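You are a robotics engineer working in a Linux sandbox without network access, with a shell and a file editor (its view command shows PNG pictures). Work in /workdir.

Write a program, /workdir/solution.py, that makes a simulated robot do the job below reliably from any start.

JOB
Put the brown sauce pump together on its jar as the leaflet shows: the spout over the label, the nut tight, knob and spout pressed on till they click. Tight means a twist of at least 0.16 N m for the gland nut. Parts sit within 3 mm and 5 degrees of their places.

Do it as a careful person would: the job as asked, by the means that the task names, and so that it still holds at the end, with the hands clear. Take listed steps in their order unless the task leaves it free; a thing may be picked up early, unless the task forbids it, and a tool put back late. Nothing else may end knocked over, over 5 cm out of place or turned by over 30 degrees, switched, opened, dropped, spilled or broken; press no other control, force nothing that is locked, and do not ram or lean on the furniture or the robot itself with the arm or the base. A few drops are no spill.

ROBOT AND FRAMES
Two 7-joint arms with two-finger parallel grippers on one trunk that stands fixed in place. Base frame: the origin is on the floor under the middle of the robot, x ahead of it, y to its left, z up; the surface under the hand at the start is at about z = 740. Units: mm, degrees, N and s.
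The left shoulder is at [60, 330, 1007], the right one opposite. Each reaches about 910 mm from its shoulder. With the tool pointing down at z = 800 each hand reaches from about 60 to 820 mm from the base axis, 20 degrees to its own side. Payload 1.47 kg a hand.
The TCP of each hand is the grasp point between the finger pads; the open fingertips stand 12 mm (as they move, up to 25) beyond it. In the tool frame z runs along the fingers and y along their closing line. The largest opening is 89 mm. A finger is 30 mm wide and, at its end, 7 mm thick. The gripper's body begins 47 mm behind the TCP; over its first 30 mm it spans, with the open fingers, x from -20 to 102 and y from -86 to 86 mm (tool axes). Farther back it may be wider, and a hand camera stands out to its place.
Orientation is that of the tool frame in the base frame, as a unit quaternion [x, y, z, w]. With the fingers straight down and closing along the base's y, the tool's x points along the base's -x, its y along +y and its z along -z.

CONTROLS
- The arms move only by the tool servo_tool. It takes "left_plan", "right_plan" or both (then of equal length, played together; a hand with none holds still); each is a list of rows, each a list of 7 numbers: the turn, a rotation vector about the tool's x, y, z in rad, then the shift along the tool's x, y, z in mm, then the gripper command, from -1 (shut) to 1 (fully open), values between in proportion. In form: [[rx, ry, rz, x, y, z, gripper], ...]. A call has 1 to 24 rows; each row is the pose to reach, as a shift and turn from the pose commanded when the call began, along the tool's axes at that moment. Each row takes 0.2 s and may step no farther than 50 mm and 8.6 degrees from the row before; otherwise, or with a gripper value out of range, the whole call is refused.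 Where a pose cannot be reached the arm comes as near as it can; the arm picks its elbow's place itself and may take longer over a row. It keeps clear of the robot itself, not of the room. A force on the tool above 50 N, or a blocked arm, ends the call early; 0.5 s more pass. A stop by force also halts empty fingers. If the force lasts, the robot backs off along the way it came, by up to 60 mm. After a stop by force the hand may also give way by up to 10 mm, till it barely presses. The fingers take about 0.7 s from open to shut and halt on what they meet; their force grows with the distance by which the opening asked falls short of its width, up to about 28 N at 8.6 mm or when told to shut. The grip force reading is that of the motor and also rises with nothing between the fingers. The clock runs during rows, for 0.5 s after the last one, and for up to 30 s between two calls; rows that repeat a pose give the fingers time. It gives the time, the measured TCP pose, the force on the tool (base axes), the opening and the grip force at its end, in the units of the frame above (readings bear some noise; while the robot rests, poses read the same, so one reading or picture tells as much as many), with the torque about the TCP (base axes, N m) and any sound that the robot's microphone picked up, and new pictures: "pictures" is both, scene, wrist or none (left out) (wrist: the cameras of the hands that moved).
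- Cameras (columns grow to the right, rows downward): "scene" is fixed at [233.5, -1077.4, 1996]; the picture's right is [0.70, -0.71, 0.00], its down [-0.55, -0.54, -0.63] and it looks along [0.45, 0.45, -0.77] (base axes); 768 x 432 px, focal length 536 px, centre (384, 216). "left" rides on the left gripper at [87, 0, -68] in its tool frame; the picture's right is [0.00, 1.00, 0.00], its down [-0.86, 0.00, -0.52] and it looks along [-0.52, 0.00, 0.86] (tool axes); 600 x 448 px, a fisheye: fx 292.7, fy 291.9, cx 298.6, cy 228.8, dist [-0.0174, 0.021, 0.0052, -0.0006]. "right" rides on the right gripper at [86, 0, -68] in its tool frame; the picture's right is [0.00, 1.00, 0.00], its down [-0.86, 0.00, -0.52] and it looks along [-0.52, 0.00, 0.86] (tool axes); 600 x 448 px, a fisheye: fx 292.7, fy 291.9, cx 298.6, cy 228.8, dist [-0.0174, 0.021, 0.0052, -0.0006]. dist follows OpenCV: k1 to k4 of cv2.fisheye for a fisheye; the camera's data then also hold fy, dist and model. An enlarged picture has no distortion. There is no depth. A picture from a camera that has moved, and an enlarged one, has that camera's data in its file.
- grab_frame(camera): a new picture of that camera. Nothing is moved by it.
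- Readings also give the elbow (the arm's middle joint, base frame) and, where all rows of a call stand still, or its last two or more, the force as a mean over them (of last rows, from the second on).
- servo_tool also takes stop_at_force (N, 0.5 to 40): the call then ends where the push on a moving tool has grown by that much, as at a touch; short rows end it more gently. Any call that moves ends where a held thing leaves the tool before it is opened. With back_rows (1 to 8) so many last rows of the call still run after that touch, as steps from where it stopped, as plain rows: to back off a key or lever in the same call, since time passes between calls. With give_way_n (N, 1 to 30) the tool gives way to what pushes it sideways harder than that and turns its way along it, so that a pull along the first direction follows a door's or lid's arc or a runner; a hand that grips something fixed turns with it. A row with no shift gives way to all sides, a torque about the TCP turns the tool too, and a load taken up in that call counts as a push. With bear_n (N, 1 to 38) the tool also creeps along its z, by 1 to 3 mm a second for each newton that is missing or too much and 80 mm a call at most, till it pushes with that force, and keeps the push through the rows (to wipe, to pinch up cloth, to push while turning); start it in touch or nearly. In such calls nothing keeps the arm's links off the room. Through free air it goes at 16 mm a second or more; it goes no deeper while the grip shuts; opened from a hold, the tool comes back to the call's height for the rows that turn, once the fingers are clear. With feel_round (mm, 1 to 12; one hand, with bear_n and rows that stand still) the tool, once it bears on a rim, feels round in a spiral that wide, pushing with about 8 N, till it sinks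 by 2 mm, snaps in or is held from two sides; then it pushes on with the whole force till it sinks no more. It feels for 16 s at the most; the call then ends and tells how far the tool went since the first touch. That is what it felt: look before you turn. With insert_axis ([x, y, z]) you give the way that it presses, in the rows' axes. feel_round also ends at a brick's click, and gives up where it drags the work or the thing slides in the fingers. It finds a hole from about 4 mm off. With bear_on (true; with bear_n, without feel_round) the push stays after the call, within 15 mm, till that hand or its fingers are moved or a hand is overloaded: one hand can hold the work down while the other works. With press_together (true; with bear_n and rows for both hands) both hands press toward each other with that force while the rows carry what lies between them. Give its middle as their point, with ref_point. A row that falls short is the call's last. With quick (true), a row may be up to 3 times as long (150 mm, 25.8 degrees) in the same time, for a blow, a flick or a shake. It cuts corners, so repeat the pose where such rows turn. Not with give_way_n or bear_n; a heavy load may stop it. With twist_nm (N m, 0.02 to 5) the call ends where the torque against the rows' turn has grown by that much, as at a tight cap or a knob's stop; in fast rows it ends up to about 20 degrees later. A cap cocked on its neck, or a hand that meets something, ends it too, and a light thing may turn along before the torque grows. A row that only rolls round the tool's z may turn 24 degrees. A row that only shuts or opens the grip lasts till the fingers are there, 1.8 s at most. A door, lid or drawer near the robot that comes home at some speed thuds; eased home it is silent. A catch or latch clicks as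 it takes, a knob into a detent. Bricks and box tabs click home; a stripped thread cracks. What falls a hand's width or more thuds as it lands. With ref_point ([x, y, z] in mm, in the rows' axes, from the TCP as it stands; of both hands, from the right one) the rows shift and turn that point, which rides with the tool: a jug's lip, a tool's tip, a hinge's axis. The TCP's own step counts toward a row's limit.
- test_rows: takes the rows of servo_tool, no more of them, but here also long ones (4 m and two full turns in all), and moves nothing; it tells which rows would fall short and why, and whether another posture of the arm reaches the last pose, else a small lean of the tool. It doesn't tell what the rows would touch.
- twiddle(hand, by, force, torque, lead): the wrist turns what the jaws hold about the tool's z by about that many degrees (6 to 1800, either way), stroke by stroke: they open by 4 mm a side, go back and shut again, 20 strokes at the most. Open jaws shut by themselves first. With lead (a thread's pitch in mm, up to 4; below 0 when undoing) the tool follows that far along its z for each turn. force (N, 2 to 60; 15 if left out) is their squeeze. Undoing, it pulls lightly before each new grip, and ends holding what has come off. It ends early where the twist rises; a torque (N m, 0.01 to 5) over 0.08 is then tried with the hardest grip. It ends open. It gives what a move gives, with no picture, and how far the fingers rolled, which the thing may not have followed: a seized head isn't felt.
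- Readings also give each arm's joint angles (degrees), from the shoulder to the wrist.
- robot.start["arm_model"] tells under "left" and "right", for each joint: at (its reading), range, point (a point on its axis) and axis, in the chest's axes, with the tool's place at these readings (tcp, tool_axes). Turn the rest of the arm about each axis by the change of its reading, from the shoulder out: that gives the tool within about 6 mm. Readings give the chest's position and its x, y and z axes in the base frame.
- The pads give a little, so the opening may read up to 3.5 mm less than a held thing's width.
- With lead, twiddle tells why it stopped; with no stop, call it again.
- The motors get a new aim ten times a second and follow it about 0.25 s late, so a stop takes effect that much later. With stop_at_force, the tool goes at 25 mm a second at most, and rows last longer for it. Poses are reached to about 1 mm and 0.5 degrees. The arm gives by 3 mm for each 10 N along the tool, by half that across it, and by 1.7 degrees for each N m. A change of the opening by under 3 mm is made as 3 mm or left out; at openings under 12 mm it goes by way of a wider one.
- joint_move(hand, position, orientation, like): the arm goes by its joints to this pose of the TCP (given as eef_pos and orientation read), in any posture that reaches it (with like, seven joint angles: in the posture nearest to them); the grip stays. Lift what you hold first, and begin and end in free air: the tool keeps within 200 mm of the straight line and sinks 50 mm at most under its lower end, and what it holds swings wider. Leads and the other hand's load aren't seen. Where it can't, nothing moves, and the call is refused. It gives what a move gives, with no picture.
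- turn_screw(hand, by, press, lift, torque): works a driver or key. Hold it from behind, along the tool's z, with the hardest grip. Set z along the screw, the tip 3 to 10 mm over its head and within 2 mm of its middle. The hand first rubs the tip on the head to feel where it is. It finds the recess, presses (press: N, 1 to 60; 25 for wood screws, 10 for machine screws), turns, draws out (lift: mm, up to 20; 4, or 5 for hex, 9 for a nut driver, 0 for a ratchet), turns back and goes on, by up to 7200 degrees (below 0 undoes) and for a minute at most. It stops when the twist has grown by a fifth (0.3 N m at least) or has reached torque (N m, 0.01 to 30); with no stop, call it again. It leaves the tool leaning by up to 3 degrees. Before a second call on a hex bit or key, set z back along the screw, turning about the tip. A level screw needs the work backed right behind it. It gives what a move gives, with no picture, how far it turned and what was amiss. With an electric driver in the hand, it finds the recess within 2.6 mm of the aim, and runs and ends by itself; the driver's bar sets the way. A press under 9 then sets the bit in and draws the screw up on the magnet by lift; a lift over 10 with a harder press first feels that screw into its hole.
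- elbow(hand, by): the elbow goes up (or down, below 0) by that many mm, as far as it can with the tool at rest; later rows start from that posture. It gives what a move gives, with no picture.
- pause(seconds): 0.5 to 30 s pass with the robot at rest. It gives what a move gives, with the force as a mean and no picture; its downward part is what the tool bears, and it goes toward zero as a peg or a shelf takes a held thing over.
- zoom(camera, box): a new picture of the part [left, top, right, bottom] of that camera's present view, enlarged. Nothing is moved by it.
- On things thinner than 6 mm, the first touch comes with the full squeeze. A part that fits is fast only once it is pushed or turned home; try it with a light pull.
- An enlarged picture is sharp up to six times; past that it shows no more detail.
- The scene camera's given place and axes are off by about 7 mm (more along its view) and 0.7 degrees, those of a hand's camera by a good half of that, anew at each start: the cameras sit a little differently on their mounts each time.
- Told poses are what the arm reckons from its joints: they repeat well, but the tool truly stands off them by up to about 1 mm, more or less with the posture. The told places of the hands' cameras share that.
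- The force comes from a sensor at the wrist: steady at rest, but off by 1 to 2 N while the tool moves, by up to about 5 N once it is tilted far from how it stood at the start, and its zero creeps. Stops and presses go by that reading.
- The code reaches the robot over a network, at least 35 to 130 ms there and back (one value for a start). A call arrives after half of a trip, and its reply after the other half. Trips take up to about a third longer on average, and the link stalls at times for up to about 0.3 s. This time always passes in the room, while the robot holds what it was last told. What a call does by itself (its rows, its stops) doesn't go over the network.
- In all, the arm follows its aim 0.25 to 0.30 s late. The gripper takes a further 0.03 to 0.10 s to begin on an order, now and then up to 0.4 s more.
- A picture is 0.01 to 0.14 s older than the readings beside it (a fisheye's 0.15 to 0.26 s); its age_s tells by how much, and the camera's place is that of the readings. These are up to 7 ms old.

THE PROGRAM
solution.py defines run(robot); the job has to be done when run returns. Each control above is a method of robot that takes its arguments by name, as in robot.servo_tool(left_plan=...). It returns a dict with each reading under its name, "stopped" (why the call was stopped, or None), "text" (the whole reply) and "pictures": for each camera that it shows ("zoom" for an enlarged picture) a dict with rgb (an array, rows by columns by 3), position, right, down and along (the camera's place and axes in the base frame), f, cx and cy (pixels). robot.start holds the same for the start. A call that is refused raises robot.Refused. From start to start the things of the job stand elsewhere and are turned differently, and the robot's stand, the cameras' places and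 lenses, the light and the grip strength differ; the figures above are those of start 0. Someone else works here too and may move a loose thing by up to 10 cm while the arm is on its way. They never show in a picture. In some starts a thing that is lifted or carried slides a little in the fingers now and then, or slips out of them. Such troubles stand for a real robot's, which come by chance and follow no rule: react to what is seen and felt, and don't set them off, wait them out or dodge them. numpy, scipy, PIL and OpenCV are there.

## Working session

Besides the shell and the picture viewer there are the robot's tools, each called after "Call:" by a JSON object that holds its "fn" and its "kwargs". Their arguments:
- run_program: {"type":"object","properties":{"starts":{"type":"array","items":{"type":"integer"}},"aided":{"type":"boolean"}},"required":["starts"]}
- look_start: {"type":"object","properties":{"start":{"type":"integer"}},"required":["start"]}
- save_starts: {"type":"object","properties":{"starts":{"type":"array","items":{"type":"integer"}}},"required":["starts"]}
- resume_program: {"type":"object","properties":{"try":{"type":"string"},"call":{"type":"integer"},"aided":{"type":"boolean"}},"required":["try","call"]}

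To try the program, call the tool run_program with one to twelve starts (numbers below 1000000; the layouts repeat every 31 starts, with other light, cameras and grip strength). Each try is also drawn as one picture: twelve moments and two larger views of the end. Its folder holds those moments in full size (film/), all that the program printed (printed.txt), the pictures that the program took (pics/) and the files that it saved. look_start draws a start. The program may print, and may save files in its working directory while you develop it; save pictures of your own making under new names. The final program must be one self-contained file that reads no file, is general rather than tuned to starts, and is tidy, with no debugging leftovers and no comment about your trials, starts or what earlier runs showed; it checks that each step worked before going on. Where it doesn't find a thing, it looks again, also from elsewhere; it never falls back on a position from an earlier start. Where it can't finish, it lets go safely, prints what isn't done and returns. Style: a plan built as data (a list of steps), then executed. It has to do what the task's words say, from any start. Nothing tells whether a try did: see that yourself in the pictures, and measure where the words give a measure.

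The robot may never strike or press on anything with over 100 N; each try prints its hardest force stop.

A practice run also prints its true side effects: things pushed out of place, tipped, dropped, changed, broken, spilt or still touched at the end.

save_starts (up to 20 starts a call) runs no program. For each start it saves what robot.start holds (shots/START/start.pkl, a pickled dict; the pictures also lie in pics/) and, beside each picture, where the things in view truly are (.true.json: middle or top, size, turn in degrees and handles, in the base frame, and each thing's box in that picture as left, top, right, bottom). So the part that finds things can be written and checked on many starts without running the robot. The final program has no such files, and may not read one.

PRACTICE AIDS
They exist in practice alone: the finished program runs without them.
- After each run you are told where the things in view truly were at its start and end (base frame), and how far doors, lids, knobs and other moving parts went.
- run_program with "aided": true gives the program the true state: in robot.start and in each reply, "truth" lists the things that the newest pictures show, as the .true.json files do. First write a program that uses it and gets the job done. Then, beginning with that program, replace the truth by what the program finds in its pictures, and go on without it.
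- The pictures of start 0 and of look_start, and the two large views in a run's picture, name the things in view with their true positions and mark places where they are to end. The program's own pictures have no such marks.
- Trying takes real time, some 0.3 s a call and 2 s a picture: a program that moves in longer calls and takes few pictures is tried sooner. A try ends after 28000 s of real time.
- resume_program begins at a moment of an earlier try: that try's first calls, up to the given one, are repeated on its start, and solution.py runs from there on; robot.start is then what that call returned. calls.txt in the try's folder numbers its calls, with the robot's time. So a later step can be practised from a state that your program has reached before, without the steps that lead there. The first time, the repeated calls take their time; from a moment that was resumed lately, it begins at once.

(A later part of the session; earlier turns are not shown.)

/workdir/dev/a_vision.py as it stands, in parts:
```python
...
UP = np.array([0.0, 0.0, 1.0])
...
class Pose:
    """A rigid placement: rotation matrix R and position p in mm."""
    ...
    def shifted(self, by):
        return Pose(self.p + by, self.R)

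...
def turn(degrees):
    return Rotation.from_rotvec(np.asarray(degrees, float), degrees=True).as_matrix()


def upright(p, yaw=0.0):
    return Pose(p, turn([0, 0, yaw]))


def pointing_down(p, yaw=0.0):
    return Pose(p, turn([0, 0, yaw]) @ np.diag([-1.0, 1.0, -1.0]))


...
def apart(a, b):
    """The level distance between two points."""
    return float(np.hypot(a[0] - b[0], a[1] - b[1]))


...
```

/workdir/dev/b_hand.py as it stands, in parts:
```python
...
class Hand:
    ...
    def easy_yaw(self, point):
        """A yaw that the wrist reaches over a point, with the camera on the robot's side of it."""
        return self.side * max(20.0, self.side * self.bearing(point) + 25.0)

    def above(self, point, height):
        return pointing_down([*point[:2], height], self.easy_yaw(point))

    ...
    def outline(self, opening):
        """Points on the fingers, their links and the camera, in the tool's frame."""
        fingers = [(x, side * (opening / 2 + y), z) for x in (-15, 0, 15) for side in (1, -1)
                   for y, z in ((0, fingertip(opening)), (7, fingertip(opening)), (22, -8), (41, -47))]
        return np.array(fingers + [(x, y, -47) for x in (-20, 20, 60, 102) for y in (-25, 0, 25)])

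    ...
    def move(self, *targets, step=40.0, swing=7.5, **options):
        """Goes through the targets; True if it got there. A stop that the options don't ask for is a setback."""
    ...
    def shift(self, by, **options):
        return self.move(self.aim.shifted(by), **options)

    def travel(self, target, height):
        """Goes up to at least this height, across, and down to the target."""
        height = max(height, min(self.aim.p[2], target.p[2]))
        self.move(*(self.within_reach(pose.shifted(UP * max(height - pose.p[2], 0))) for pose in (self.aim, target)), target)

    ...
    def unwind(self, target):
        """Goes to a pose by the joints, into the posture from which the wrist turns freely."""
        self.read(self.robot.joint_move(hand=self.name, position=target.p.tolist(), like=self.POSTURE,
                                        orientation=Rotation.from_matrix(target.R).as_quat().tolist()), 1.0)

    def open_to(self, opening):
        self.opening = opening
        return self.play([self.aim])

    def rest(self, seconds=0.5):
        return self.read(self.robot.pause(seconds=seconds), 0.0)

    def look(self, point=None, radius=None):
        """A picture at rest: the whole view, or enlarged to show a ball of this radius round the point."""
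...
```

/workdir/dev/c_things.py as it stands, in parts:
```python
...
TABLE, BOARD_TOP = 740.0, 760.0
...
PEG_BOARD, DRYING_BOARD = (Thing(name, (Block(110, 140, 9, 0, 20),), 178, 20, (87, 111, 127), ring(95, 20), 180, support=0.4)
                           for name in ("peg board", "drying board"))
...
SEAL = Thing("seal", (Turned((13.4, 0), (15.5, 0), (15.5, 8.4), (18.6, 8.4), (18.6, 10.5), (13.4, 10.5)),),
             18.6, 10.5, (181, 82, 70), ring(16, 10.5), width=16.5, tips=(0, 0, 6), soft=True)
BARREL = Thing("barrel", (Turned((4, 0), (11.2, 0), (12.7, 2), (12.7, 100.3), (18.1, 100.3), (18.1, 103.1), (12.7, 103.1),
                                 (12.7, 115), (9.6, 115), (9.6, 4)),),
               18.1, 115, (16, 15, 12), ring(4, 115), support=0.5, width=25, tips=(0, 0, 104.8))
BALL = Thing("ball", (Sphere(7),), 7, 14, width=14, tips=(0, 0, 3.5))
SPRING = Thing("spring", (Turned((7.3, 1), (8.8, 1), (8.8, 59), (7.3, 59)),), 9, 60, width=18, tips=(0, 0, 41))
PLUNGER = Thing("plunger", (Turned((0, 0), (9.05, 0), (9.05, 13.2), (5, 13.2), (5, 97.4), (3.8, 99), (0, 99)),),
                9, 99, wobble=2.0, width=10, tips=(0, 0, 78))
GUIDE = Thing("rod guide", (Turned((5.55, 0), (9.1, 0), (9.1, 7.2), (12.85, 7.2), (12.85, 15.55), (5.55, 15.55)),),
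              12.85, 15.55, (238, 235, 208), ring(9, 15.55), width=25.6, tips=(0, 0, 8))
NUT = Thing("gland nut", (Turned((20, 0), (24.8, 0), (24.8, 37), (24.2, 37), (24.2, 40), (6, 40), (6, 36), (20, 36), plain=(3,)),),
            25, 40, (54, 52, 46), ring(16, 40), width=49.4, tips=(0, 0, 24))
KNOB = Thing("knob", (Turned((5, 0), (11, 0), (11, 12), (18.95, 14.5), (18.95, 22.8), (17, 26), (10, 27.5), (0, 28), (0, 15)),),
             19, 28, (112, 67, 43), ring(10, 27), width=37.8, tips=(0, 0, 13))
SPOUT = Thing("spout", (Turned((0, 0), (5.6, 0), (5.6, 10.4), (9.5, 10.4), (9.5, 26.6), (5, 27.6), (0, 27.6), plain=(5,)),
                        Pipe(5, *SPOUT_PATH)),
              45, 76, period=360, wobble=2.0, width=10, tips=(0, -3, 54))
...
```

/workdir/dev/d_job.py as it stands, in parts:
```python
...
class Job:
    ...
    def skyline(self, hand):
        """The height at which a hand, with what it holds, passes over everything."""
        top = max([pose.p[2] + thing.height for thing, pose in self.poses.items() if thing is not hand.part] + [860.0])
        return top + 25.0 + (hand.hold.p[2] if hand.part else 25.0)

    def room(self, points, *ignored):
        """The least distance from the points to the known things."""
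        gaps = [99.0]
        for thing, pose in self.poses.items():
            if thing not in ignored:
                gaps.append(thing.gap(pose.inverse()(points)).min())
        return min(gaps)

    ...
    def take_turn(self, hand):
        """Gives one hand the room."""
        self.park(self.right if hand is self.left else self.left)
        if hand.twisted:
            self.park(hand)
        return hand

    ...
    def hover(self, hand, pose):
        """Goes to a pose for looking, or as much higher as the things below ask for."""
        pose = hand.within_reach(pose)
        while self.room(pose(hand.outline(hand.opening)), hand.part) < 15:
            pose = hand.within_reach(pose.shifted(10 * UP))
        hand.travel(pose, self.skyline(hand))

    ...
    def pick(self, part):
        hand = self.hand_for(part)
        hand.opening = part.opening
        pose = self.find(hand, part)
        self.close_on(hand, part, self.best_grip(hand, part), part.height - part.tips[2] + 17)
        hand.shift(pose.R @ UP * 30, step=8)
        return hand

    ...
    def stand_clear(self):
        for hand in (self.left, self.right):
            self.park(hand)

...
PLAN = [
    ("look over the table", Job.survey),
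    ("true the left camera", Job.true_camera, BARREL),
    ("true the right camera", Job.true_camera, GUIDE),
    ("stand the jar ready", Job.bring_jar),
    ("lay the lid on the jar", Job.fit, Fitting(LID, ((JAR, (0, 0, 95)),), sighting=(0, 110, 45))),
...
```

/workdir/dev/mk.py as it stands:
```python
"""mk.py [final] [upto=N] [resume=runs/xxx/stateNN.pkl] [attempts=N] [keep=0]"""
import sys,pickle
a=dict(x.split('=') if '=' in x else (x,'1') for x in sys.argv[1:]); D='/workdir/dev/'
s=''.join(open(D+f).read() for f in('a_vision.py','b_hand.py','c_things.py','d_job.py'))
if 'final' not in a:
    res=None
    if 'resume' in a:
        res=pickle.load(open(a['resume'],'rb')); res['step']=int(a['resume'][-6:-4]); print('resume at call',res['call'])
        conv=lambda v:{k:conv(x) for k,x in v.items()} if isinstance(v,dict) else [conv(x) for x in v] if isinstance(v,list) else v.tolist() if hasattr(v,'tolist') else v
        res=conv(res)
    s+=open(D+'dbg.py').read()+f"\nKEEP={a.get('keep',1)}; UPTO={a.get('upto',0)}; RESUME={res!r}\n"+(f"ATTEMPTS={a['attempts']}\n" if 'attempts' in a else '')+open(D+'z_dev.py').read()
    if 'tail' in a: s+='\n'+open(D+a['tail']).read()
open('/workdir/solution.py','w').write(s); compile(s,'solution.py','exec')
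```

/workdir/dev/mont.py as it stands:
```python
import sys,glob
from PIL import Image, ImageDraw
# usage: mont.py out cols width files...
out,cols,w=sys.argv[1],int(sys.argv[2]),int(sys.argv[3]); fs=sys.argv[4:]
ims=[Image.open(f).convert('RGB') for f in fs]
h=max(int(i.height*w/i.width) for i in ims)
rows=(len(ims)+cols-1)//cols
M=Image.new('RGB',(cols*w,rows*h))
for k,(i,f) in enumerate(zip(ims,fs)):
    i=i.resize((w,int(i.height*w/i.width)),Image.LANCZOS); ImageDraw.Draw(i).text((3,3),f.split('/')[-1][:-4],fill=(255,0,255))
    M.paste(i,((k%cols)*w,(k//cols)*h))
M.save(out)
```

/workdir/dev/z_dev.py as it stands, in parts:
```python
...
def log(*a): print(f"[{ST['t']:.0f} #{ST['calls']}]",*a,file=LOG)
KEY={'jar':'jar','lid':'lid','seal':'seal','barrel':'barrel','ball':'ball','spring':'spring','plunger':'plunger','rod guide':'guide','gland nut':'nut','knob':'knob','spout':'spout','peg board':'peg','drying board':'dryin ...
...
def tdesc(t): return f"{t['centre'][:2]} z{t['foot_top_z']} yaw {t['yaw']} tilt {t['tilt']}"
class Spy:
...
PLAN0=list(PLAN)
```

View /tmp/m.jpg

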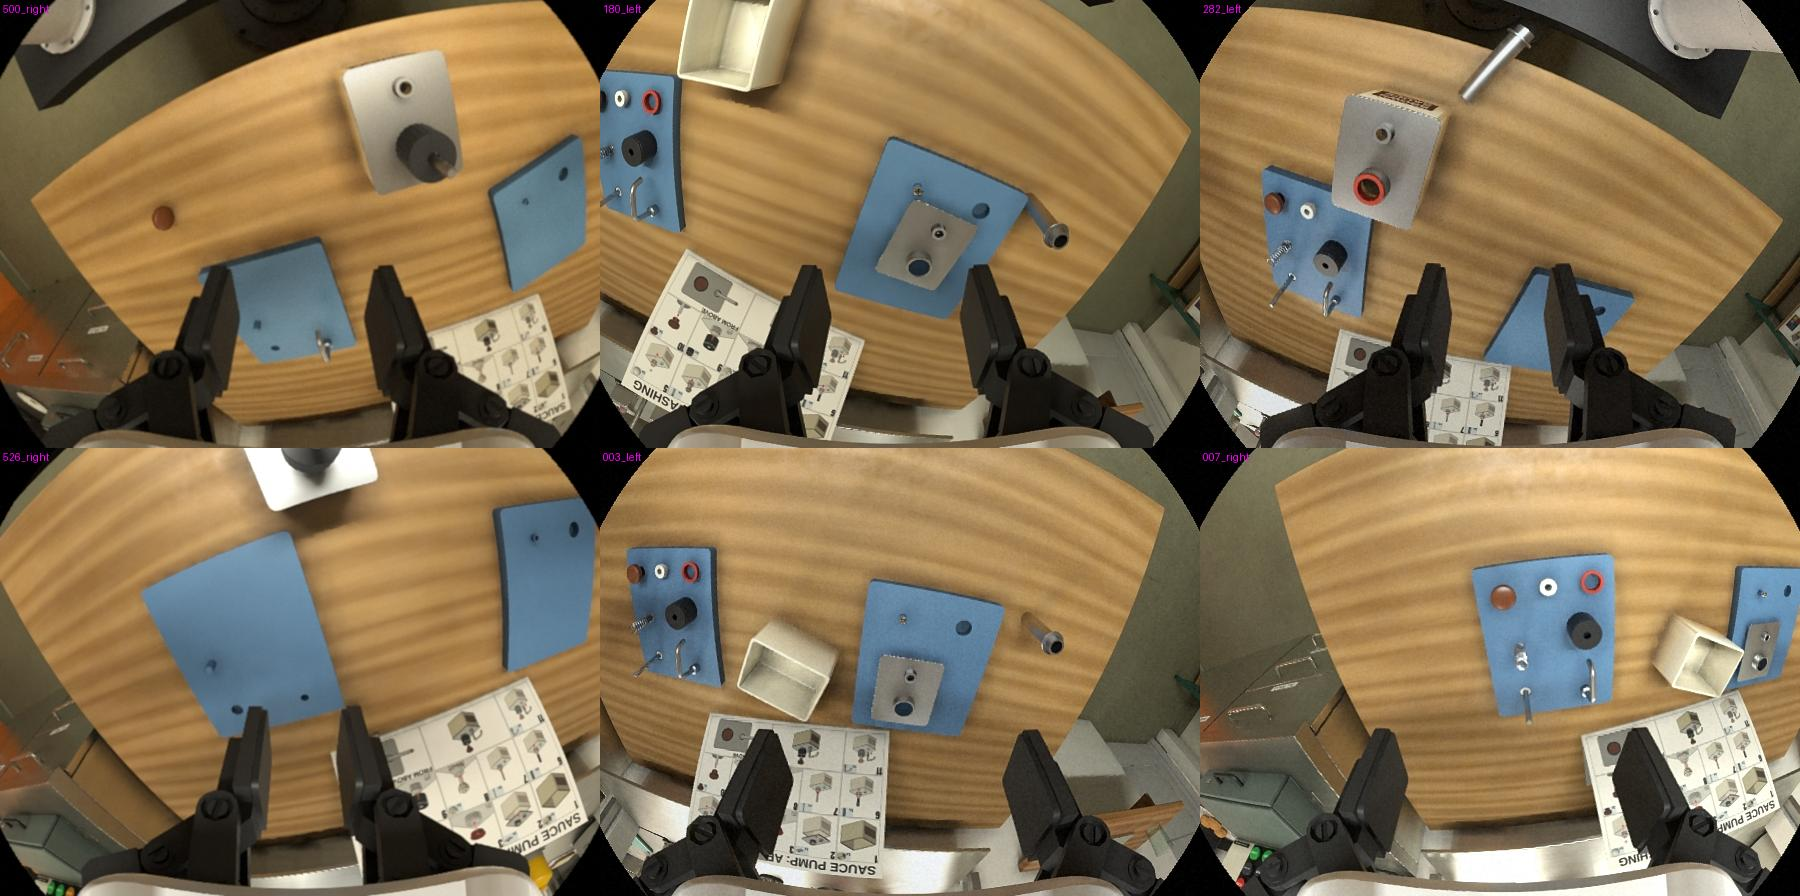

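```bash
cd /workdir; python3 - <<'E'
import pickle,glob,json,numpy as np
f=sorted(glob.glob('runs/028_start38/v*barrel*.pkl'))[-1]
T=pickle.load(open(f,'rb'))[4]
for k in T: print(k,T[k]); break
print(T.get('barrel'))
print(json.load(open(glob.glob('shots/6/pics/*scene.true.json')[0]))[-1])
E
cat > dev/e17.py <<'E'
def run(robot):
    robot=Spy(robot); job=Job(robot); h=job.right
    def shot(p,r,name):
        s=robot.start['pictures']['scene']; R=np.stack([s[k] for k in('right','down','along')],1); q=R.T@(np.array(p)-s['position'])
        u,v=q[:2]/q[2]*s['f']+[s['cx'],s['cy']]; d=int(r*s['f']/q[2])
        cv2.imwrite(name,robot.zoom(camera='scene',box=[int(u)-d,int(v)-d,int(u)+d,int(v)+d])['pictures']['zoom']['rgb'][:,:,::-1])
    for hand in (job.left,job.right): hand.unwind(hand.above([380,340*hand.side],1050))
    for hand in (job.right,job.left):
      hand.opening=30
      for k,(p,yaw,lean) in enumerate([([380,-150,900],90,75),([380,-150,800],90,75),([380,-300,800],90,75),([380,-150,800],120,75),([380,-300,800],120,75),([380,-150,800],135,75),([380,-150,800],60,75)]):
        p=np.array(p)*[1,-hand.side,1]+[0,120*(hand.side>0),100*(hand.side>0)]
        t=pointing_down(p,yaw*hand.side)*Pose(R=turn([0,lean,0]))
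        try: hand.move(t)
        except Setback as e: print(e)
        print(hand.name,p,yaw,np.round(hand.reply[hand.name+'_joint angles']),np.round(hand.reply[hand.name+'_elbow']),hand.force,hand.pose.R[:,2].round(2),hand.pose.R[:,0].round(2))
        if k in(1,5) and hand is job.right: hand.rest(); shot(t([0,0,-110]),220,f'hand{k}.png')
      hand.shift(150*UP); hand.unwind(hand.above([380,340*hand.side],1050))
E
python3 dev/mk.py tail=e17.py
```

```text
jar {'name': 'brown sauce jar', 'centre': [385.0, 35.0, 787.0], 'size': [105.0, 135.0, 95.0], 'yaw': -91.0, 'tilt': 0, 'foot_top_z': [740.0, 835.0]}
{'name': 'pump barrel', 'centre': [534.0, 564.0, 797.0], 'size': [37.0, 37.0, 115.0], 'yaw': 41.0, 'tilt': 0, 'foot_top_z': [740.0, 855.0]}Traceback (most recent call last):
  File "<stdin>", line 6, in <module>
KeyError: -1
```

Call:
{"fn": "run_program", "kwargs": {"starts": [9], "aided": true}}

```text
start 9: the program ran to its end; ended at 43 s after 24 calls; force stops 0; side effects: none; picture: runs/029_start9/film.png
truly, at the start (base frame, mm): brown sauce jar middle [714.0, 0.0, 787.0], turned -177.0 degrees; sauce pump lid middle [755.0, 230.0, 774.0], turned -90.0 degrees; barrel seal middle [567.0, -189.0, 765.0], turned -91.0 degrees; pump barrel middle [551.0, 347.0, 797.0], turned -118.0 degrees; valve ball middle [620.0, 200.0, 774.0], turned -90.0 degrees; pump spring middle [665.0, -316.0, 790.0], turned -91.0 degrees; pump plunger middle [755.0, -317.0, 795.0], turned -91.0 degrees; rod guide middle [566.0, -259.0, 768.0], turned -91.0 degrees; gland nut middle [642.0, -210.0, 780.0], turned -91.0 degrees; plunger knob middle [570.0, -327.0, 774.0], turned -91.0 degrees; pump spout middle [731.0, -207.0, 784.0], turned -91.0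 degrees; blue drying board middle [710.0, 250.0, 754.0], turned -90.0 degrees
truly, at the end (base frame, mm): brown sauce jar middle [714.0, 0.0, 787.0], turned -177.0 degrees; sauce pump lid middle [755.0, 230.0, 774.0], turned -90.0 degrees; barrel seal middle [567.0, -189.0, 765.0], turned -91.0 degrees; pump barrel middle [551.0, 347.0, 797.0], turned -118.0 degrees; valve ball middle [620.0, 200.0, 774.0], turned -90.0 degrees; pump spring middle [665.0, -316.0, 790.0], turned -91.0 degrees; pump plunger middle [755.0, -317.0, 795.0], turned -91.0 degrees; rod guide middle [566.0, -259.0, 768.0], turned -91.0 degrees; gland nut middle [642.0, -210.0, 780.0], turned -91.0 degrees; plunger knob middle [570.0, -327.0, 774.0], turned -91.0 degrees; pump spout middle [731.0, -207.0, 784.0], turned -91.0 degrees; blue peg board middle [666.0, -261.0, 761.0], turned -91.0 degrees
right [ 380 -150  900] 90 [  20.    2.  -28.  151.   76.   82. -153.] [ 122. -334. 1298.] [-0.3  0.  -0.1] [-0.   1.  -0.2] [0.  0.2 1. ]
right [ 380 -150  800] 90 [  17.   26.  -24.  145.   84.   86. -169.] [ 228. -301. 1251.] [-0.3  0.  -0.2] [-0.   1.  -0.2] [0.  0.2 1. ]
right [ 380 -300  800] 90 [   2.   34.  -34.  134.   65.   99. -173.] [ 261. -354. 1225.] [ 0.  -0.3 -0.1] [-0.   1.  -0.2] [0.  0.2 1. ]
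right [ 380 -150  800] 120 [  30.   16.  -30.  165.  120.   82. -175.] [ 182. -289. 1275.] [-0.2  0.3 -0.4] [ 0.5  0.8 -0.3] [0.1 0.2 1. ]
right [ 380 -300  800] 120 [  12.   27.  -47.  155.   88.   94. -175.] [ 229. -334. 1252.] [ 0.   0.1 -0.2] [ 0.5  0.8 -0.3] [0.1 0.2 1. ]
right [ 380 -150  800] 135 [  48.   14.  -35.  172.  147.   83. -175.] [ 160. -265. 1280.] [-0.3  0.3 -0.4] [ 0.7  0.7 -0.2] [0.2 0.2 1. ]
right [ 380 -150  800] 60 [  35.   43.  -41.  122.   68.  108. -171.] [ 268. -228. 1194.] [0.3 0.  0.4] [-0.5  0.8 -0.3] [-0.1  0.2  1. ]
left [ 380  270 1000] 90 [   9.   -9.  -38.  141.   55.   96. -139.] [  62.  363. 1303.] [-1.8 -0.1 -1.2] [-0.  -1.  -0.3] [ 0.  -0.3  1. ]
left [380 270 900] 90 [   8.   10.  -38.  142.   60.   95. -157.] [ 157.  349. 1288.] [-2.  -0.2 -1. ] [ 0.  -1.  -0.3] [ 0.  -0.3  1. ]
left [380 420 900] 90 [  -8.   29.  -43.  120.   51.  114. -165.] [ 228.  390. 1245.] [-1.6  0.1 -1.3] [ 0.  -1.  -0.3] [ 0.  -0.3  1. ]
left [380 270 900] 120 [   7.  -14.  -39.  166.   78.   69. -152.] [  30.  367. 1301.] [-2.3 -0.5 -0.8] [ 0.5 -0.8 -0.3] [ 0.1 -0.2  1. ]
left [380 420 900] 120 [  -5.   11.  -51.  144.   64.   96. -157.] [ 144.  378. 1288.] [-2.5 -0.6 -0.6] [ 0.5 -0.8 -0.3] [ 0.1 -0.2  1. ]
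the left arm does not reach that far
left [380 270 900] 135 [   6.  -25.  -40.  173.   85.   57. -152.] [ -26.  372. 1289.] [-2.8 -0.9 -0.7] [ 0.7 -0.7 -0.3] [ 0.2 -0.2  1. ]
left [380 270 900] 60 [  11.   26.  -34.  119.   47.  112. -164.] [ 232.  327. 1250.] [-0.8  1.1 -0.8] [-0.5 -0.8 -0.3] [-0.1 -0.2  1. ]
```

```bash
cd /workdir; python3 dev/mont.py /tmp/m.jpg 2 640 runs/029_start9/hand1.png runs/029_start9/hand5.png
```

```text
(no output)
```

View /tmp/m.jpg

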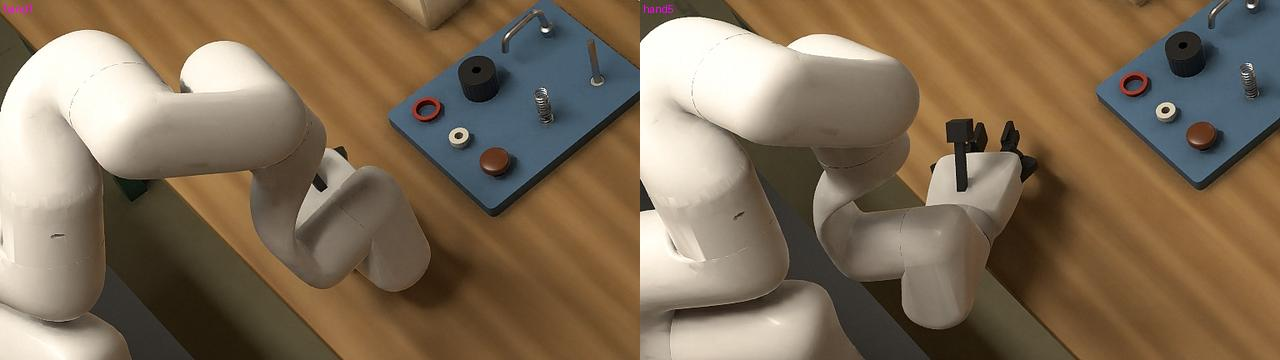

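```bash
cd /workdir; cat > dev/e18.py <<'E'
def scatter(job,robot,rng,parts):
    used=[]
    for part in parts:
        try: h=job.pick(part)
        except Setback as e: log('!! pick',e); job.left.part=job.right.part=None; continue
        for _ in range(100):
            p=np.array([rng.uniform(340,640),rng.uniform(-120,420)*h.side,TABLE])
            if job.room((p+25*UP)[None],part,PEG_BOARD,DRYING_BOARD)>70 and all(apart(p,q)>90 for q in used): break
        used.append(p)
        lean=rng.uniform(10,40) if part in(BARREL,SPRING,PLUNGER,SPOUT) else rng.uniform(0,75) if part is not BALL else 0
        yaw=rng.uniform(60,110)*h.side
        t=pointing_down(p,yaw)*Pose(R=turn([0,lean,0])); t=t.shifted(p-(t*h.hold).p+UP*(rng.uniform(60,130) if part is not BALL else 40))
        try:
            hi=t.shifted(UP*max(0,1000-t.p[2])); h.travel(hi,job.skyline(h))
            while job.room(t(h.outline(40)),part)<15: t=t.shifted(10*UP)
            h.move(t)
        except Setback as e: log('!! carry',e)
        h.part=None; h.open_to(part.opening); h.rest(2); job.poses[part]=upright(p)
        h.shift(UP*max(0,1000-h.aim.p[2])); h.unwind(h.above(h.aim.p,1020))
def keepview(v,name): pickle.dump(([(v.lens,vars(v.tool),vars(v.mount),v.width)],dict(ST['T'])),open(name+'.pkl','wb'))
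def gather(job):
    robot=job.robot; rng=np.random.default_rng(int(abs(job.poses[PEG_BOARD].p[1])*7))
    scatter(job,robot,rng,[SEAL,BARREL,BALL,SPRING,PLUNGER,GUIDE,NUT,KNOB,SPOUT]); job.right.rest(10)
    T={}
    for k,(x,y) in enumerate([(x,y) for y in(-330,-110,130,380) for x in(380,600)]):
        h=job.take_turn(job.left if y>0 else job.right); h.opening=89; h.travel(h.above([x,y],1040),1040); v=h.look(); T.update(ST['T']); keepview(v,f'o{k}')
    pickle.dump((T,{t.name:vars(p) for t,p in job.poses.items()}),open('T.pkl','wb'))
    for part in [SEAL,BARREL,BALL,SPRING,PLUNGER,GUIDE,NUT,KNOB,SPOUT]:
        n=KEY[part.name]; t=T.get(n); log('lies',n,tdesc(t) if t else None)
        if not t or t['centre'][2]<700: continue
        c=np.array(t['centre'])+[*rng.uniform(-8,8,2),0]; h=job.take_turn(job.left if c[1]>40 else job.right); h.opening=89
        for k,(dy,turned) in enumerate([(0,0),(35,0),(0,80)]):
            try: job.hover(h,pointing_down(c+130*UP,h.easy_yaw(c)+turned*h.side)*Pose([-20,dy,0]))
            except Setback as e: log('!!',e)
            keepview(h.look(c,max(part.radius,part.height/2)+25),f'c_{n}_{k}')
    job.stand_clear()
PLAN[5:]=[('gather',gather)]; PLAN0=list(PLAN)
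E
python3 dev/mk.py tail=e18.py keep=0
```

```text
(no output)
```

Call:
{"fn": "run_program", "kwargs": {"starts": [3,6,8,10,13,18], "aided": true}}

```text
start 3: the program ran to its end; ended at 835 s after 586 calls; force stops 0; side effects: none; picture: runs/030_start3/film.png
truly, at the start (base frame, mm): brown sauce jar middle [671.0, 82.0, 787.0], turned -102.0 degrees; sauce pump lid middle [705.0, 330.0, 774.0], turned -90.0 degrees; barrel seal middle [516.0, -92.0, 765.0], turned -93.0 degrees; pump barrel middle [467.0, 352.0, 797.0], turned -116.0 degrees; valve ball middle [570.0, 300.0, 774.0], turned -90.0 degrees; pump spring middle [610.0, -221.0, 790.0], turned -93.0 degrees; pump plunger middle [700.0, -225.0, 795.0], turned -93.0 degrees; rod guide middle [513.0, -162.0, 768.0], turned -93.0 degrees; gland nut middle [590.0, -115.0, 780.0], turned -93.0 degrees; plunger knob middle [515.0, -230.0, 774.0], turned -93.0 degrees; pump spout middle [679.0, -114.0, 784.0], turned -93.0 degrees; blue peg board middle [613.0, -166.0, 761.0], turned -93.0 degrees
truly, at the end (base frame, mm): brown sauce jar middle [393.0, 35.0, 787.0], turned -90.0 degrees; sauce pump lid middle [394.0, 36.0, 841.0], turned -91.0 degrees; barrel seal middle [502.0, -181.0, 765.0], turned -154.0 degrees; pump barrel middle [284.0, 125.0, 755.0], turned 51.0 degrees; pump spring middle [403.0, -395.0, 749.0], turned 165.0 degrees; pump plunger middle [360.0, -540.0, 747.0], turned 168.0 degrees; rod guide middle [279.0, -126.0, 751.0], turned 128.0 degrees; gland nut middle [548.0, -336.0, 760.0], turned 146.0 degrees; plunger knob middle [570.0, -457.0, 754.0], turned 168.0 degrees; pump spout middle [682.0, -28.0, 760.0], turned -129.0 degrees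; blue drying board middle [660.0, 350.0, 754.0], turned -90.0 degrees; blue peg board middle [613.0, -166.0, 761.0], turned -93.0 degrees
gather: it found no way there; nothing moved
The pump is put together.

start 6: the program ran to its end; ended at 618 s after 421 calls; force stops 0; side effects: pump knob is still touched; picture: runs/030_start6/film.png
truly, at the start (base frame, mm): brown sauce jar middle [554.0, 128.0, 787.0], turned 5.0 degrees; sauce pump lid middle [622.0, 316.0, 774.0], turned -97.0 degrees; barrel seal middle [486.0, -43.0, 765.0], turned -90.0 degrees; pump barrel middle [382.0, 401.0, 797.0], turned 178.0 degrees; valve ball middle [484.0, 302.0, 774.0], turned -97.0 degrees; pump spring middle [586.0, -168.0, 790.0], turned -90.0 degrees; pump plunger middle [676.0, -169.0, 795.0], turned -90.0 degrees; rod guide middle [486.0, -113.0, 768.0], turned -90.0 degrees; gland nut middle [561.0, -63.0, 780.0], turned -90.0 degrees; plunger knob middle [491.0, -181.0, 774.0], turned -90.0 degrees; pump spout middle [650.0, -59.0, 784.0], turned -90.0 degrees; blue peg board middle [586.0, -113.0, 761.0], turned -90.0 degrees; blue drying board middle [579.0, 341.0, 754.0], turned -97.0 degrees
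truly, at the end (base frame, mm): brown sauce jar middle [375.0, 76.0, 787.0], turned -90.0 degrees; sauce pump lid middle [375.0, 76.0, 841.0], turned -90.0 degrees; barrel seal middle [506.0, 37.0, 748.0], turned -74.0 degrees; pump barrel middle [509.0, 20.0, 769.0], turned -174.0 degrees; valve ball middle [571.0, 263.0, 767.0], turned -22.0 degrees; pump spring middle [641.0, -318.0, 749.0], turned 155.0 degrees; pump plunger middle [405.0, -409.0, 747.0], turned 163.0 degrees; rod guide middle [612.0, -125.0, 772.0], turned -173.0 degrees; gland nut middle [274.0, -242.0, 760.0], turned -133.0 degrees; plunger knob middle [170.0, 306.0, 756.0], turned -2.0 degrees; pump spout middle [437.0, -289.0, 748.0], turned 157.0 degrees; blue drying board middle [579.0, 341.0, 754.0], turned -97.0 degrees; blue peg board middle [586.0, -113.0, 761.0], turned -90.0 degrees
gather: it found no way there; nothing moved
The pump is put together.

start 8: the program ran to its end; ended at 555 s after 370 calls; force stops 0; side effects: none; picture: runs/030_start8/film.png
truly, at the start (base frame, mm): brown sauce jar middle [590.0, 61.0, 787.0], turned -50.0 degrees; sauce pump lid middle [655.0, 330.0, 774.0], turned -90.0 degrees; barrel seal middle [458.0, -134.0, 765.0], turned -78.0 degrees; pump barrel middle [397.0, 284.0, 797.0], turned -147.0 degrees; valve ball middle [520.0, 300.0, 774.0], turned -90.0 degrees; pump spring middle [581.0, -236.0, 790.0], turned -78.0 degrees; pump plunger middle [669.0, -218.0, 795.0], turned -78.0 degrees; rod guide middle [472.0, -202.0, 768.0], turned -78.0 degrees; gland nut middle [535.0, -138.0, 780.0], turned -78.0 degrees; plunger knob middle [490.0, -268.0, 774.0], turned -78.0 degrees; pump spout middle [621.0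, -116.0, 784.0], turned -78.0 degrees; blue peg board middle [570.0, -182.0, 761.0], turned -78.0 degrees; blue drying board middle [610.0, 350.0, 754.0], turned -90.0 degrees
truly, at the end (base frame, mm): brown sauce jar middle [395.0, 37.0, 787.0], turned -89.0 degrees; sauce pump lid middle [396.0, 37.0, 841.0], turned -89.0 degrees; barrel seal middle [462.0, -377.0, 745.0], turned -127.0 degrees; pump barrel middle [534.0, 192.0, 766.0], turned -44.0 degrees; valve ball middle [639.0, 115.0, 747.0], turned -12.0 degrees; pump spring middle [390.0, -122.0, 749.0], turned 0.0 degrees; pump plunger middle [615.0, -169.0, 767.0], turned -170.0 degrees; rod guide middle [605.0, 91.0, 751.0], turned -14.0 degrees; gland nut middle [585.0, -358.0, 760.0], turned -156.0 degrees; plunger knob middle [468.0, -253.0, 774.0], turned 164.0 degrees; pump spout middle [613.0, -169.0, 777.0], turned -154.0 degrees; blue drying board middle [610.0, 350.0, 754.0], turned -90.0 degrees; blue peg board middle [570.0, -182.0, 761.0], turned -78.0 degrees
The pump is put together.

start 10: the program ran to its end; ended at 643 s after 423 calls; force stops 0; side effects: none; picture: runs/030_start10/film.png
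truly, at the start (base frame, mm): brown sauce jar middle [710.0, 105.0, 787.0], turned 32.0 degrees; sauce pump lid middle [755.0, 330.0, 774.0], turned -90.0 degrees; barrel seal middle [597.0, -64.0, 765.0], turned -103.0 degrees; pump barrel middle [435.0, 282.0, 797.0], turned 167.0 degrees; valve ball middle [620.0, 300.0, 774.0], turned -90.0 degrees; pump spring middle [667.0, -208.0, 790.0], turned -103.0 degrees; pump plunger middle [754.0, -229.0, 795.0], turned -103.0 degrees; rod guide middle [581.0, -132.0, 768.0], turned -103.0 degrees; gland nut middle [666.0, -100.0, 780.0], turned -103.0 degrees; plunger knob middle [571.0, -200.0, 774.0], turned -103.0 degrees; pump spout middle [753.0, -115.0, 784.0], turned -103.0 degrees
truly, at the end (base frame, mm): brown sauce jar middle [394.0, 36.0, 787.0], turned -90.0 degrees; sauce pump lid middle [395.0, 36.0, 841.0], turned -90.0 degrees; barrel seal middle [619.0, 131.0, 745.0], turned 144.0 degrees; pump barrel middle [479.0, 360.0, 756.0], turned -160.0 degrees; valve ball middle [375.0, 245.0, 747.0], turned -70.0 degrees; pump spring middle [438.0, -204.0, 749.0], turned -63.0 degrees; pump plunger middle [601.0, -90.0, 767.0], turned 173.0 degrees; rod guide middle [599.0, -401.0, 748.0], turned -92.0 degrees; gland nut middle [351.0, -400.0, 765.0], turned 110.0 degrees; plunger knob middle [619.0, -171.0, 774.0], turned 172.0 degrees; pump spout middle [599.0, -366.0, 758.0], turned 28.0 degrees; blue drying board middle [710.0, 350.0, 754.0], turned -90.0 degrees
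stand the jar ready: the jar does not stand with its label to the front
The pump is put together.

start 13: the program ran to its end; ended at 550 s after 383 calls; force stops 0; side effects: none; picture: runs/030_start13/film.png
truly, at the start (base frame, mm): brown sauce jar middle [588.0, 58.0, 787.0], turned -77.0 degrees; sauce pump lid middle [652.0, 337.0, 774.0], turned -90.0 degrees; barrel seal middle [483.0, -132.0, 765.0], turned -82.0 degrees; pump barrel middle [450.0, 416.0, 797.0], turned -85.0 degrees; valve ball middle [517.0, 307.0, 774.0], turned -90.0 degrees; pump spring middle [599.0, -243.0, 790.0], turned -82.0 degrees; pump plunger middle [689.0, -231.0, 795.0], turned -82.0 degrees; rod guide middle [493.0, -202.0, 768.0], turned -82.0 degrees; gland nut middle [560.0, -142.0, 780.0], turned -82.0 degrees; plunger knob middle [507.0, -268.0, 774.0], turned -82.0 degrees; pump spout middle [648.0, -125.0, 784.0], turned -82.0 degrees; blue peg board middle [592.0, -188.0, 761.0], turned -82.0 degrees
truly, at the end (base frame, mm): brown sauce jar middle [395.0, 36.0, 787.0], turned -90.0 degrees; sauce pump lid middle [396.0, 37.0, 841.0], turned -90.0 degrees; barrel seal middle [247.0, -281.0, 745.0], turned -4.0 degrees; pump barrel middle [662.0, 450.0, 772.0], turned -13.0 degrees; valve ball middle [367.0, 229.0, 747.0], turned -29.0 degrees; pump spring middle [594.0, -362.0, 749.0], turned -169.0 degrees; pump plunger middle [405.0, -317.0, 747.0], turned -177.0 degrees; rod guide middle [658.0, -346.0, 748.0], turned -69.0 degrees; gland nut middle [549.0, -125.0, 780.0], turned -117.0 degrees; plunger knob middle [572.0, -163.0, 776.0], turned 115.0 degrees; pump spout middle [630.0, -120.0, 768.0], turned -120.0 degrees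; blue drying board middle [607.0, 357.0, 754.0], turned -90.0 degrees; blue peg board middle [592.0, -188.0, 761.0], turned -82.0 degrees
The pump is put together.

start 18: the program ran to its end; ended at 541 s after 364 calls; force stops 0; side effects: none; picture: runs/030_start18/film.png
truly, at the start (base frame, mm): brown sauce jar middle [627.0, 107.0, 787.0], turned -127.0 degrees; sauce pump lid middle [655.0, 330.0, 774.0], turned -90.0 degrees; barrel seal middle [474.0, -70.0, 765.0], turned -88.0 degrees; pump barrel middle [379.0, 320.0, 797.0], turned 43.0 degrees; valve ball middle [520.0, 300.0, 774.0], turned -90.0 degrees; pump spring middle [579.0, -191.0, 790.0], turned -88.0 degrees; pump plunger middle [669.0, -187.0, 795.0], turned -88.0 degrees; rod guide middle [477.0, -140.0, 768.0], turned -88.0 degrees; gland nut middle [550.0, -87.0, 780.0], turned -88.0 degrees; plunger knob middle [485.0, -208.0, 774.0], turned -88.0 degrees; pump spout middle [638.0, -78.0, 784.0], turned -88.0 degrees; blue drying board middle [610.0, 350.0, 754.0], turned -90.0 degrees; blue peg board middle [577.0, -136.0, 761.0], turned -88.0 degrees
truly, at the end (base frame, mm): brown sauce jar middle [375.0, 54.0, 787.0], turned -90.0 degrees; sauce pump lid middle [376.0, 54.0, 841.0], turned -90.0 degrees; barrel seal middle [348.0, -339.0, 745.0], turned -160.0 degrees; pump barrel middle [625.0, 494.0, 766.0], turned -153.0 degrees; valve ball middle [450.0, 346.0, 747.0], turned -37.0 degrees; pump spring middle [466.0, -341.0, 749.0], turned -176.0 degrees; pump plunger middle [558.0, -500.0, 747.0], turned 177.0 degrees; rod guide middle [625.0, -343.0, 748.0], turned -79.0 degrees; gland nut middle [323.0, -198.0, 760.0], turned -153.0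 degrees; plunger knob middle [422.0, -23.0, 758.0], turned 59.0 degrees; pump spout middle [589.0, -252.0, 758.0], turned 112.0 degrees; blue drying board middle [610.0, 350.0, 754.0], turned -90.0 degrees; blue peg board middle [577.0, -136.0, 761.0], turned -88.0 degrees
truly, parts that move: till rolls drawer slides from 0 (shut) to 420 (open) mm: 0 at the start, 0 to 0 on the way, 0 at the end
The pump is put together.
```

```bash
cd /workdir; grep -h -E "lies|!!|Error" runs/030_start*/log.txt | cut -d']' -f2- | cut -c1-100 | sort | awk '{printf "%s;", $0} END{print ""}' | sed 's/ lies//g; s/\.0//g'; python3 - <<'E'
import pickle,glob,cv2,numpy as np
ims=[]
for s in (3,6,8):
  for k in (2,5):
    v=pickle.load(open(f'/workdir/runs/030_start{s}/o{k}.pkl','rb'))[0][0]; ims.append(v[0]['rgb'])
cv2.imwrite('/tmp/m.jpg',np.vstack([np.hstack(ims[0::2]),np.hstack(ims[1::2])])[:,:,::-1])
E
```

```text
 !! SETBACK the jar does not stand with its label to the front; !! carry the gland nut has slipped out of the fingers; !! carry the right arm does not reach that far; !! pick the barrel is not to be seen; !! pick the fingers missed the ball; !! pick the fingers missed the ball; !! pick the fingers missed the gland nut; !! pick the fingers missed the knob; !! pick the fingers missed the seal; !! pick the plunger is not to be seen; !! pick the rod guide is not to be seen; !! pick the spout is not to be seen; !! pick the spring is not to be seen; !! the left arm does not reach that far; !! the left arm does not reach that far; !! the left arm does not reach that far; ball [1074, 317] z[736, 757] yaw -108 tilt 124; ball [367, 229] z[740, 754] yaw -29 tilt 2; ball [375, 245] z[739, 754] yaw -70 tilt 3; ball [450, 346] z[739, 755] yaw -37 tilt 5; ball [571, 263] z[759, 775] yaw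 -22 tilt 3; ball [639, 115] z[740, 754] yaw -12 tilt 1; barrel [284, 125] z[730, 781] yaw 51 tilt 87; barrel [479, 360] z[727, 785] yaw -160 tilt 87; barrel [509, 20] z[733, 806] yaw -174 tilt 79; barrel [534, 192] z[730, 802] yaw -44 tilt 75; barrel [625, 494] z[734, 798] yaw -153 tilt 101; barrel [662, 450] z[750, 795] yaw -13 tilt 90; guide [279, -126] z[732, 769] yaw 128 tilt 62; guide [599, -401] z[740, 756] yaw -92 tilt 180; guide [605, 91] z[732, 769] yaw -14 tilt 62; guide [612, -125] z[755, 789] yaw -173 tilt 90; guide [625, -343] z[740, 756] yaw -79 tilt 0; guide [658, -346] z[740, 756] yaw -69 tilt 180; knob [170, 307] z[733, 779] yaw -2 tilt 101; knob [422, -23] z[734, 782] yaw 59 tilt 78; knob [468, -253] z[760, 788] yaw 164 tilt 180; knob [570, -457] z[740, 768] yaw 168 tilt 180; knob [572, -163] z[747, 804] yaw 115 tilt 62; knob [619, -171] z[760, 788] yaw 172 tilt 180; nut [274, -242] z[740, 780] yaw -133 tilt 180; nut [323, -198] z[740, 780] yaw -153 tilt 180; nut [351, -400] z[731, 799] yaw 110 tilt 90; nut [548, -336] z[740, 780] yaw 146 tilt 180; nut [549, -125] z[760, 800] yaw -117 tilt 0; nut [585, -358] z[740, 780] yaw -156 tilt 0; plunger [360, -540] z[731, 763] yaw 168 tilt 94; plunger [405, -317] z[733, 762] yaw -177 tilt 93; plunger [405, -409] z[734, 761] yaw 163 tilt 93; plunger [558, -500] z[734, 760] yaw 177 tilt 93; plunger [601, -90] z[752, 782] yaw 173 tilt 93; plunger [615, -169] z[752, 782] yaw -170 tilt 93; seal [247, -281] z[740, 751] yaw -4 tilt 0; seal [348, -339] z[740, 751] yaw -160 tilt 180; seal [462, -377] z[740, 751] yaw -127 tilt 0; seal [502, -181] z[760, 771] yaw -154 tilt 0; seal [506, 37] z[738, 758] yaw -74 tilt 11; seal [619, 131] z[740, 751] yaw 144 tilt 180; spout [437, -289] z[735, 762] yaw 157 tilt 96; spout [589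, -252] z[731, 785] yaw 112 tilt 98; spout [599, -366] z[733, 782] yaw 28 tilt 114; spout [613, -169] z[758, 797] yaw -154 tilt 90; spout [630, -120] z[755, 782] yaw -120 tilt 96; spout [682, -28] z[730, 791] yaw -129 tilt 98; spring [390, -122] z[736, 761] yaw 0 tilt 90; spring [403, -395] z[736, 761] yaw 165 tilt 90; spring [438, -204] z[737, 760] yaw -63 tilt 90; spring [466, -341] z[736, 761] yaw -176 tilt 90; spring [594, -362] z[740, 758] yaw -169 tilt 90; spring [641, -318] z[736, 761] yaw 155 tilt 90;
```

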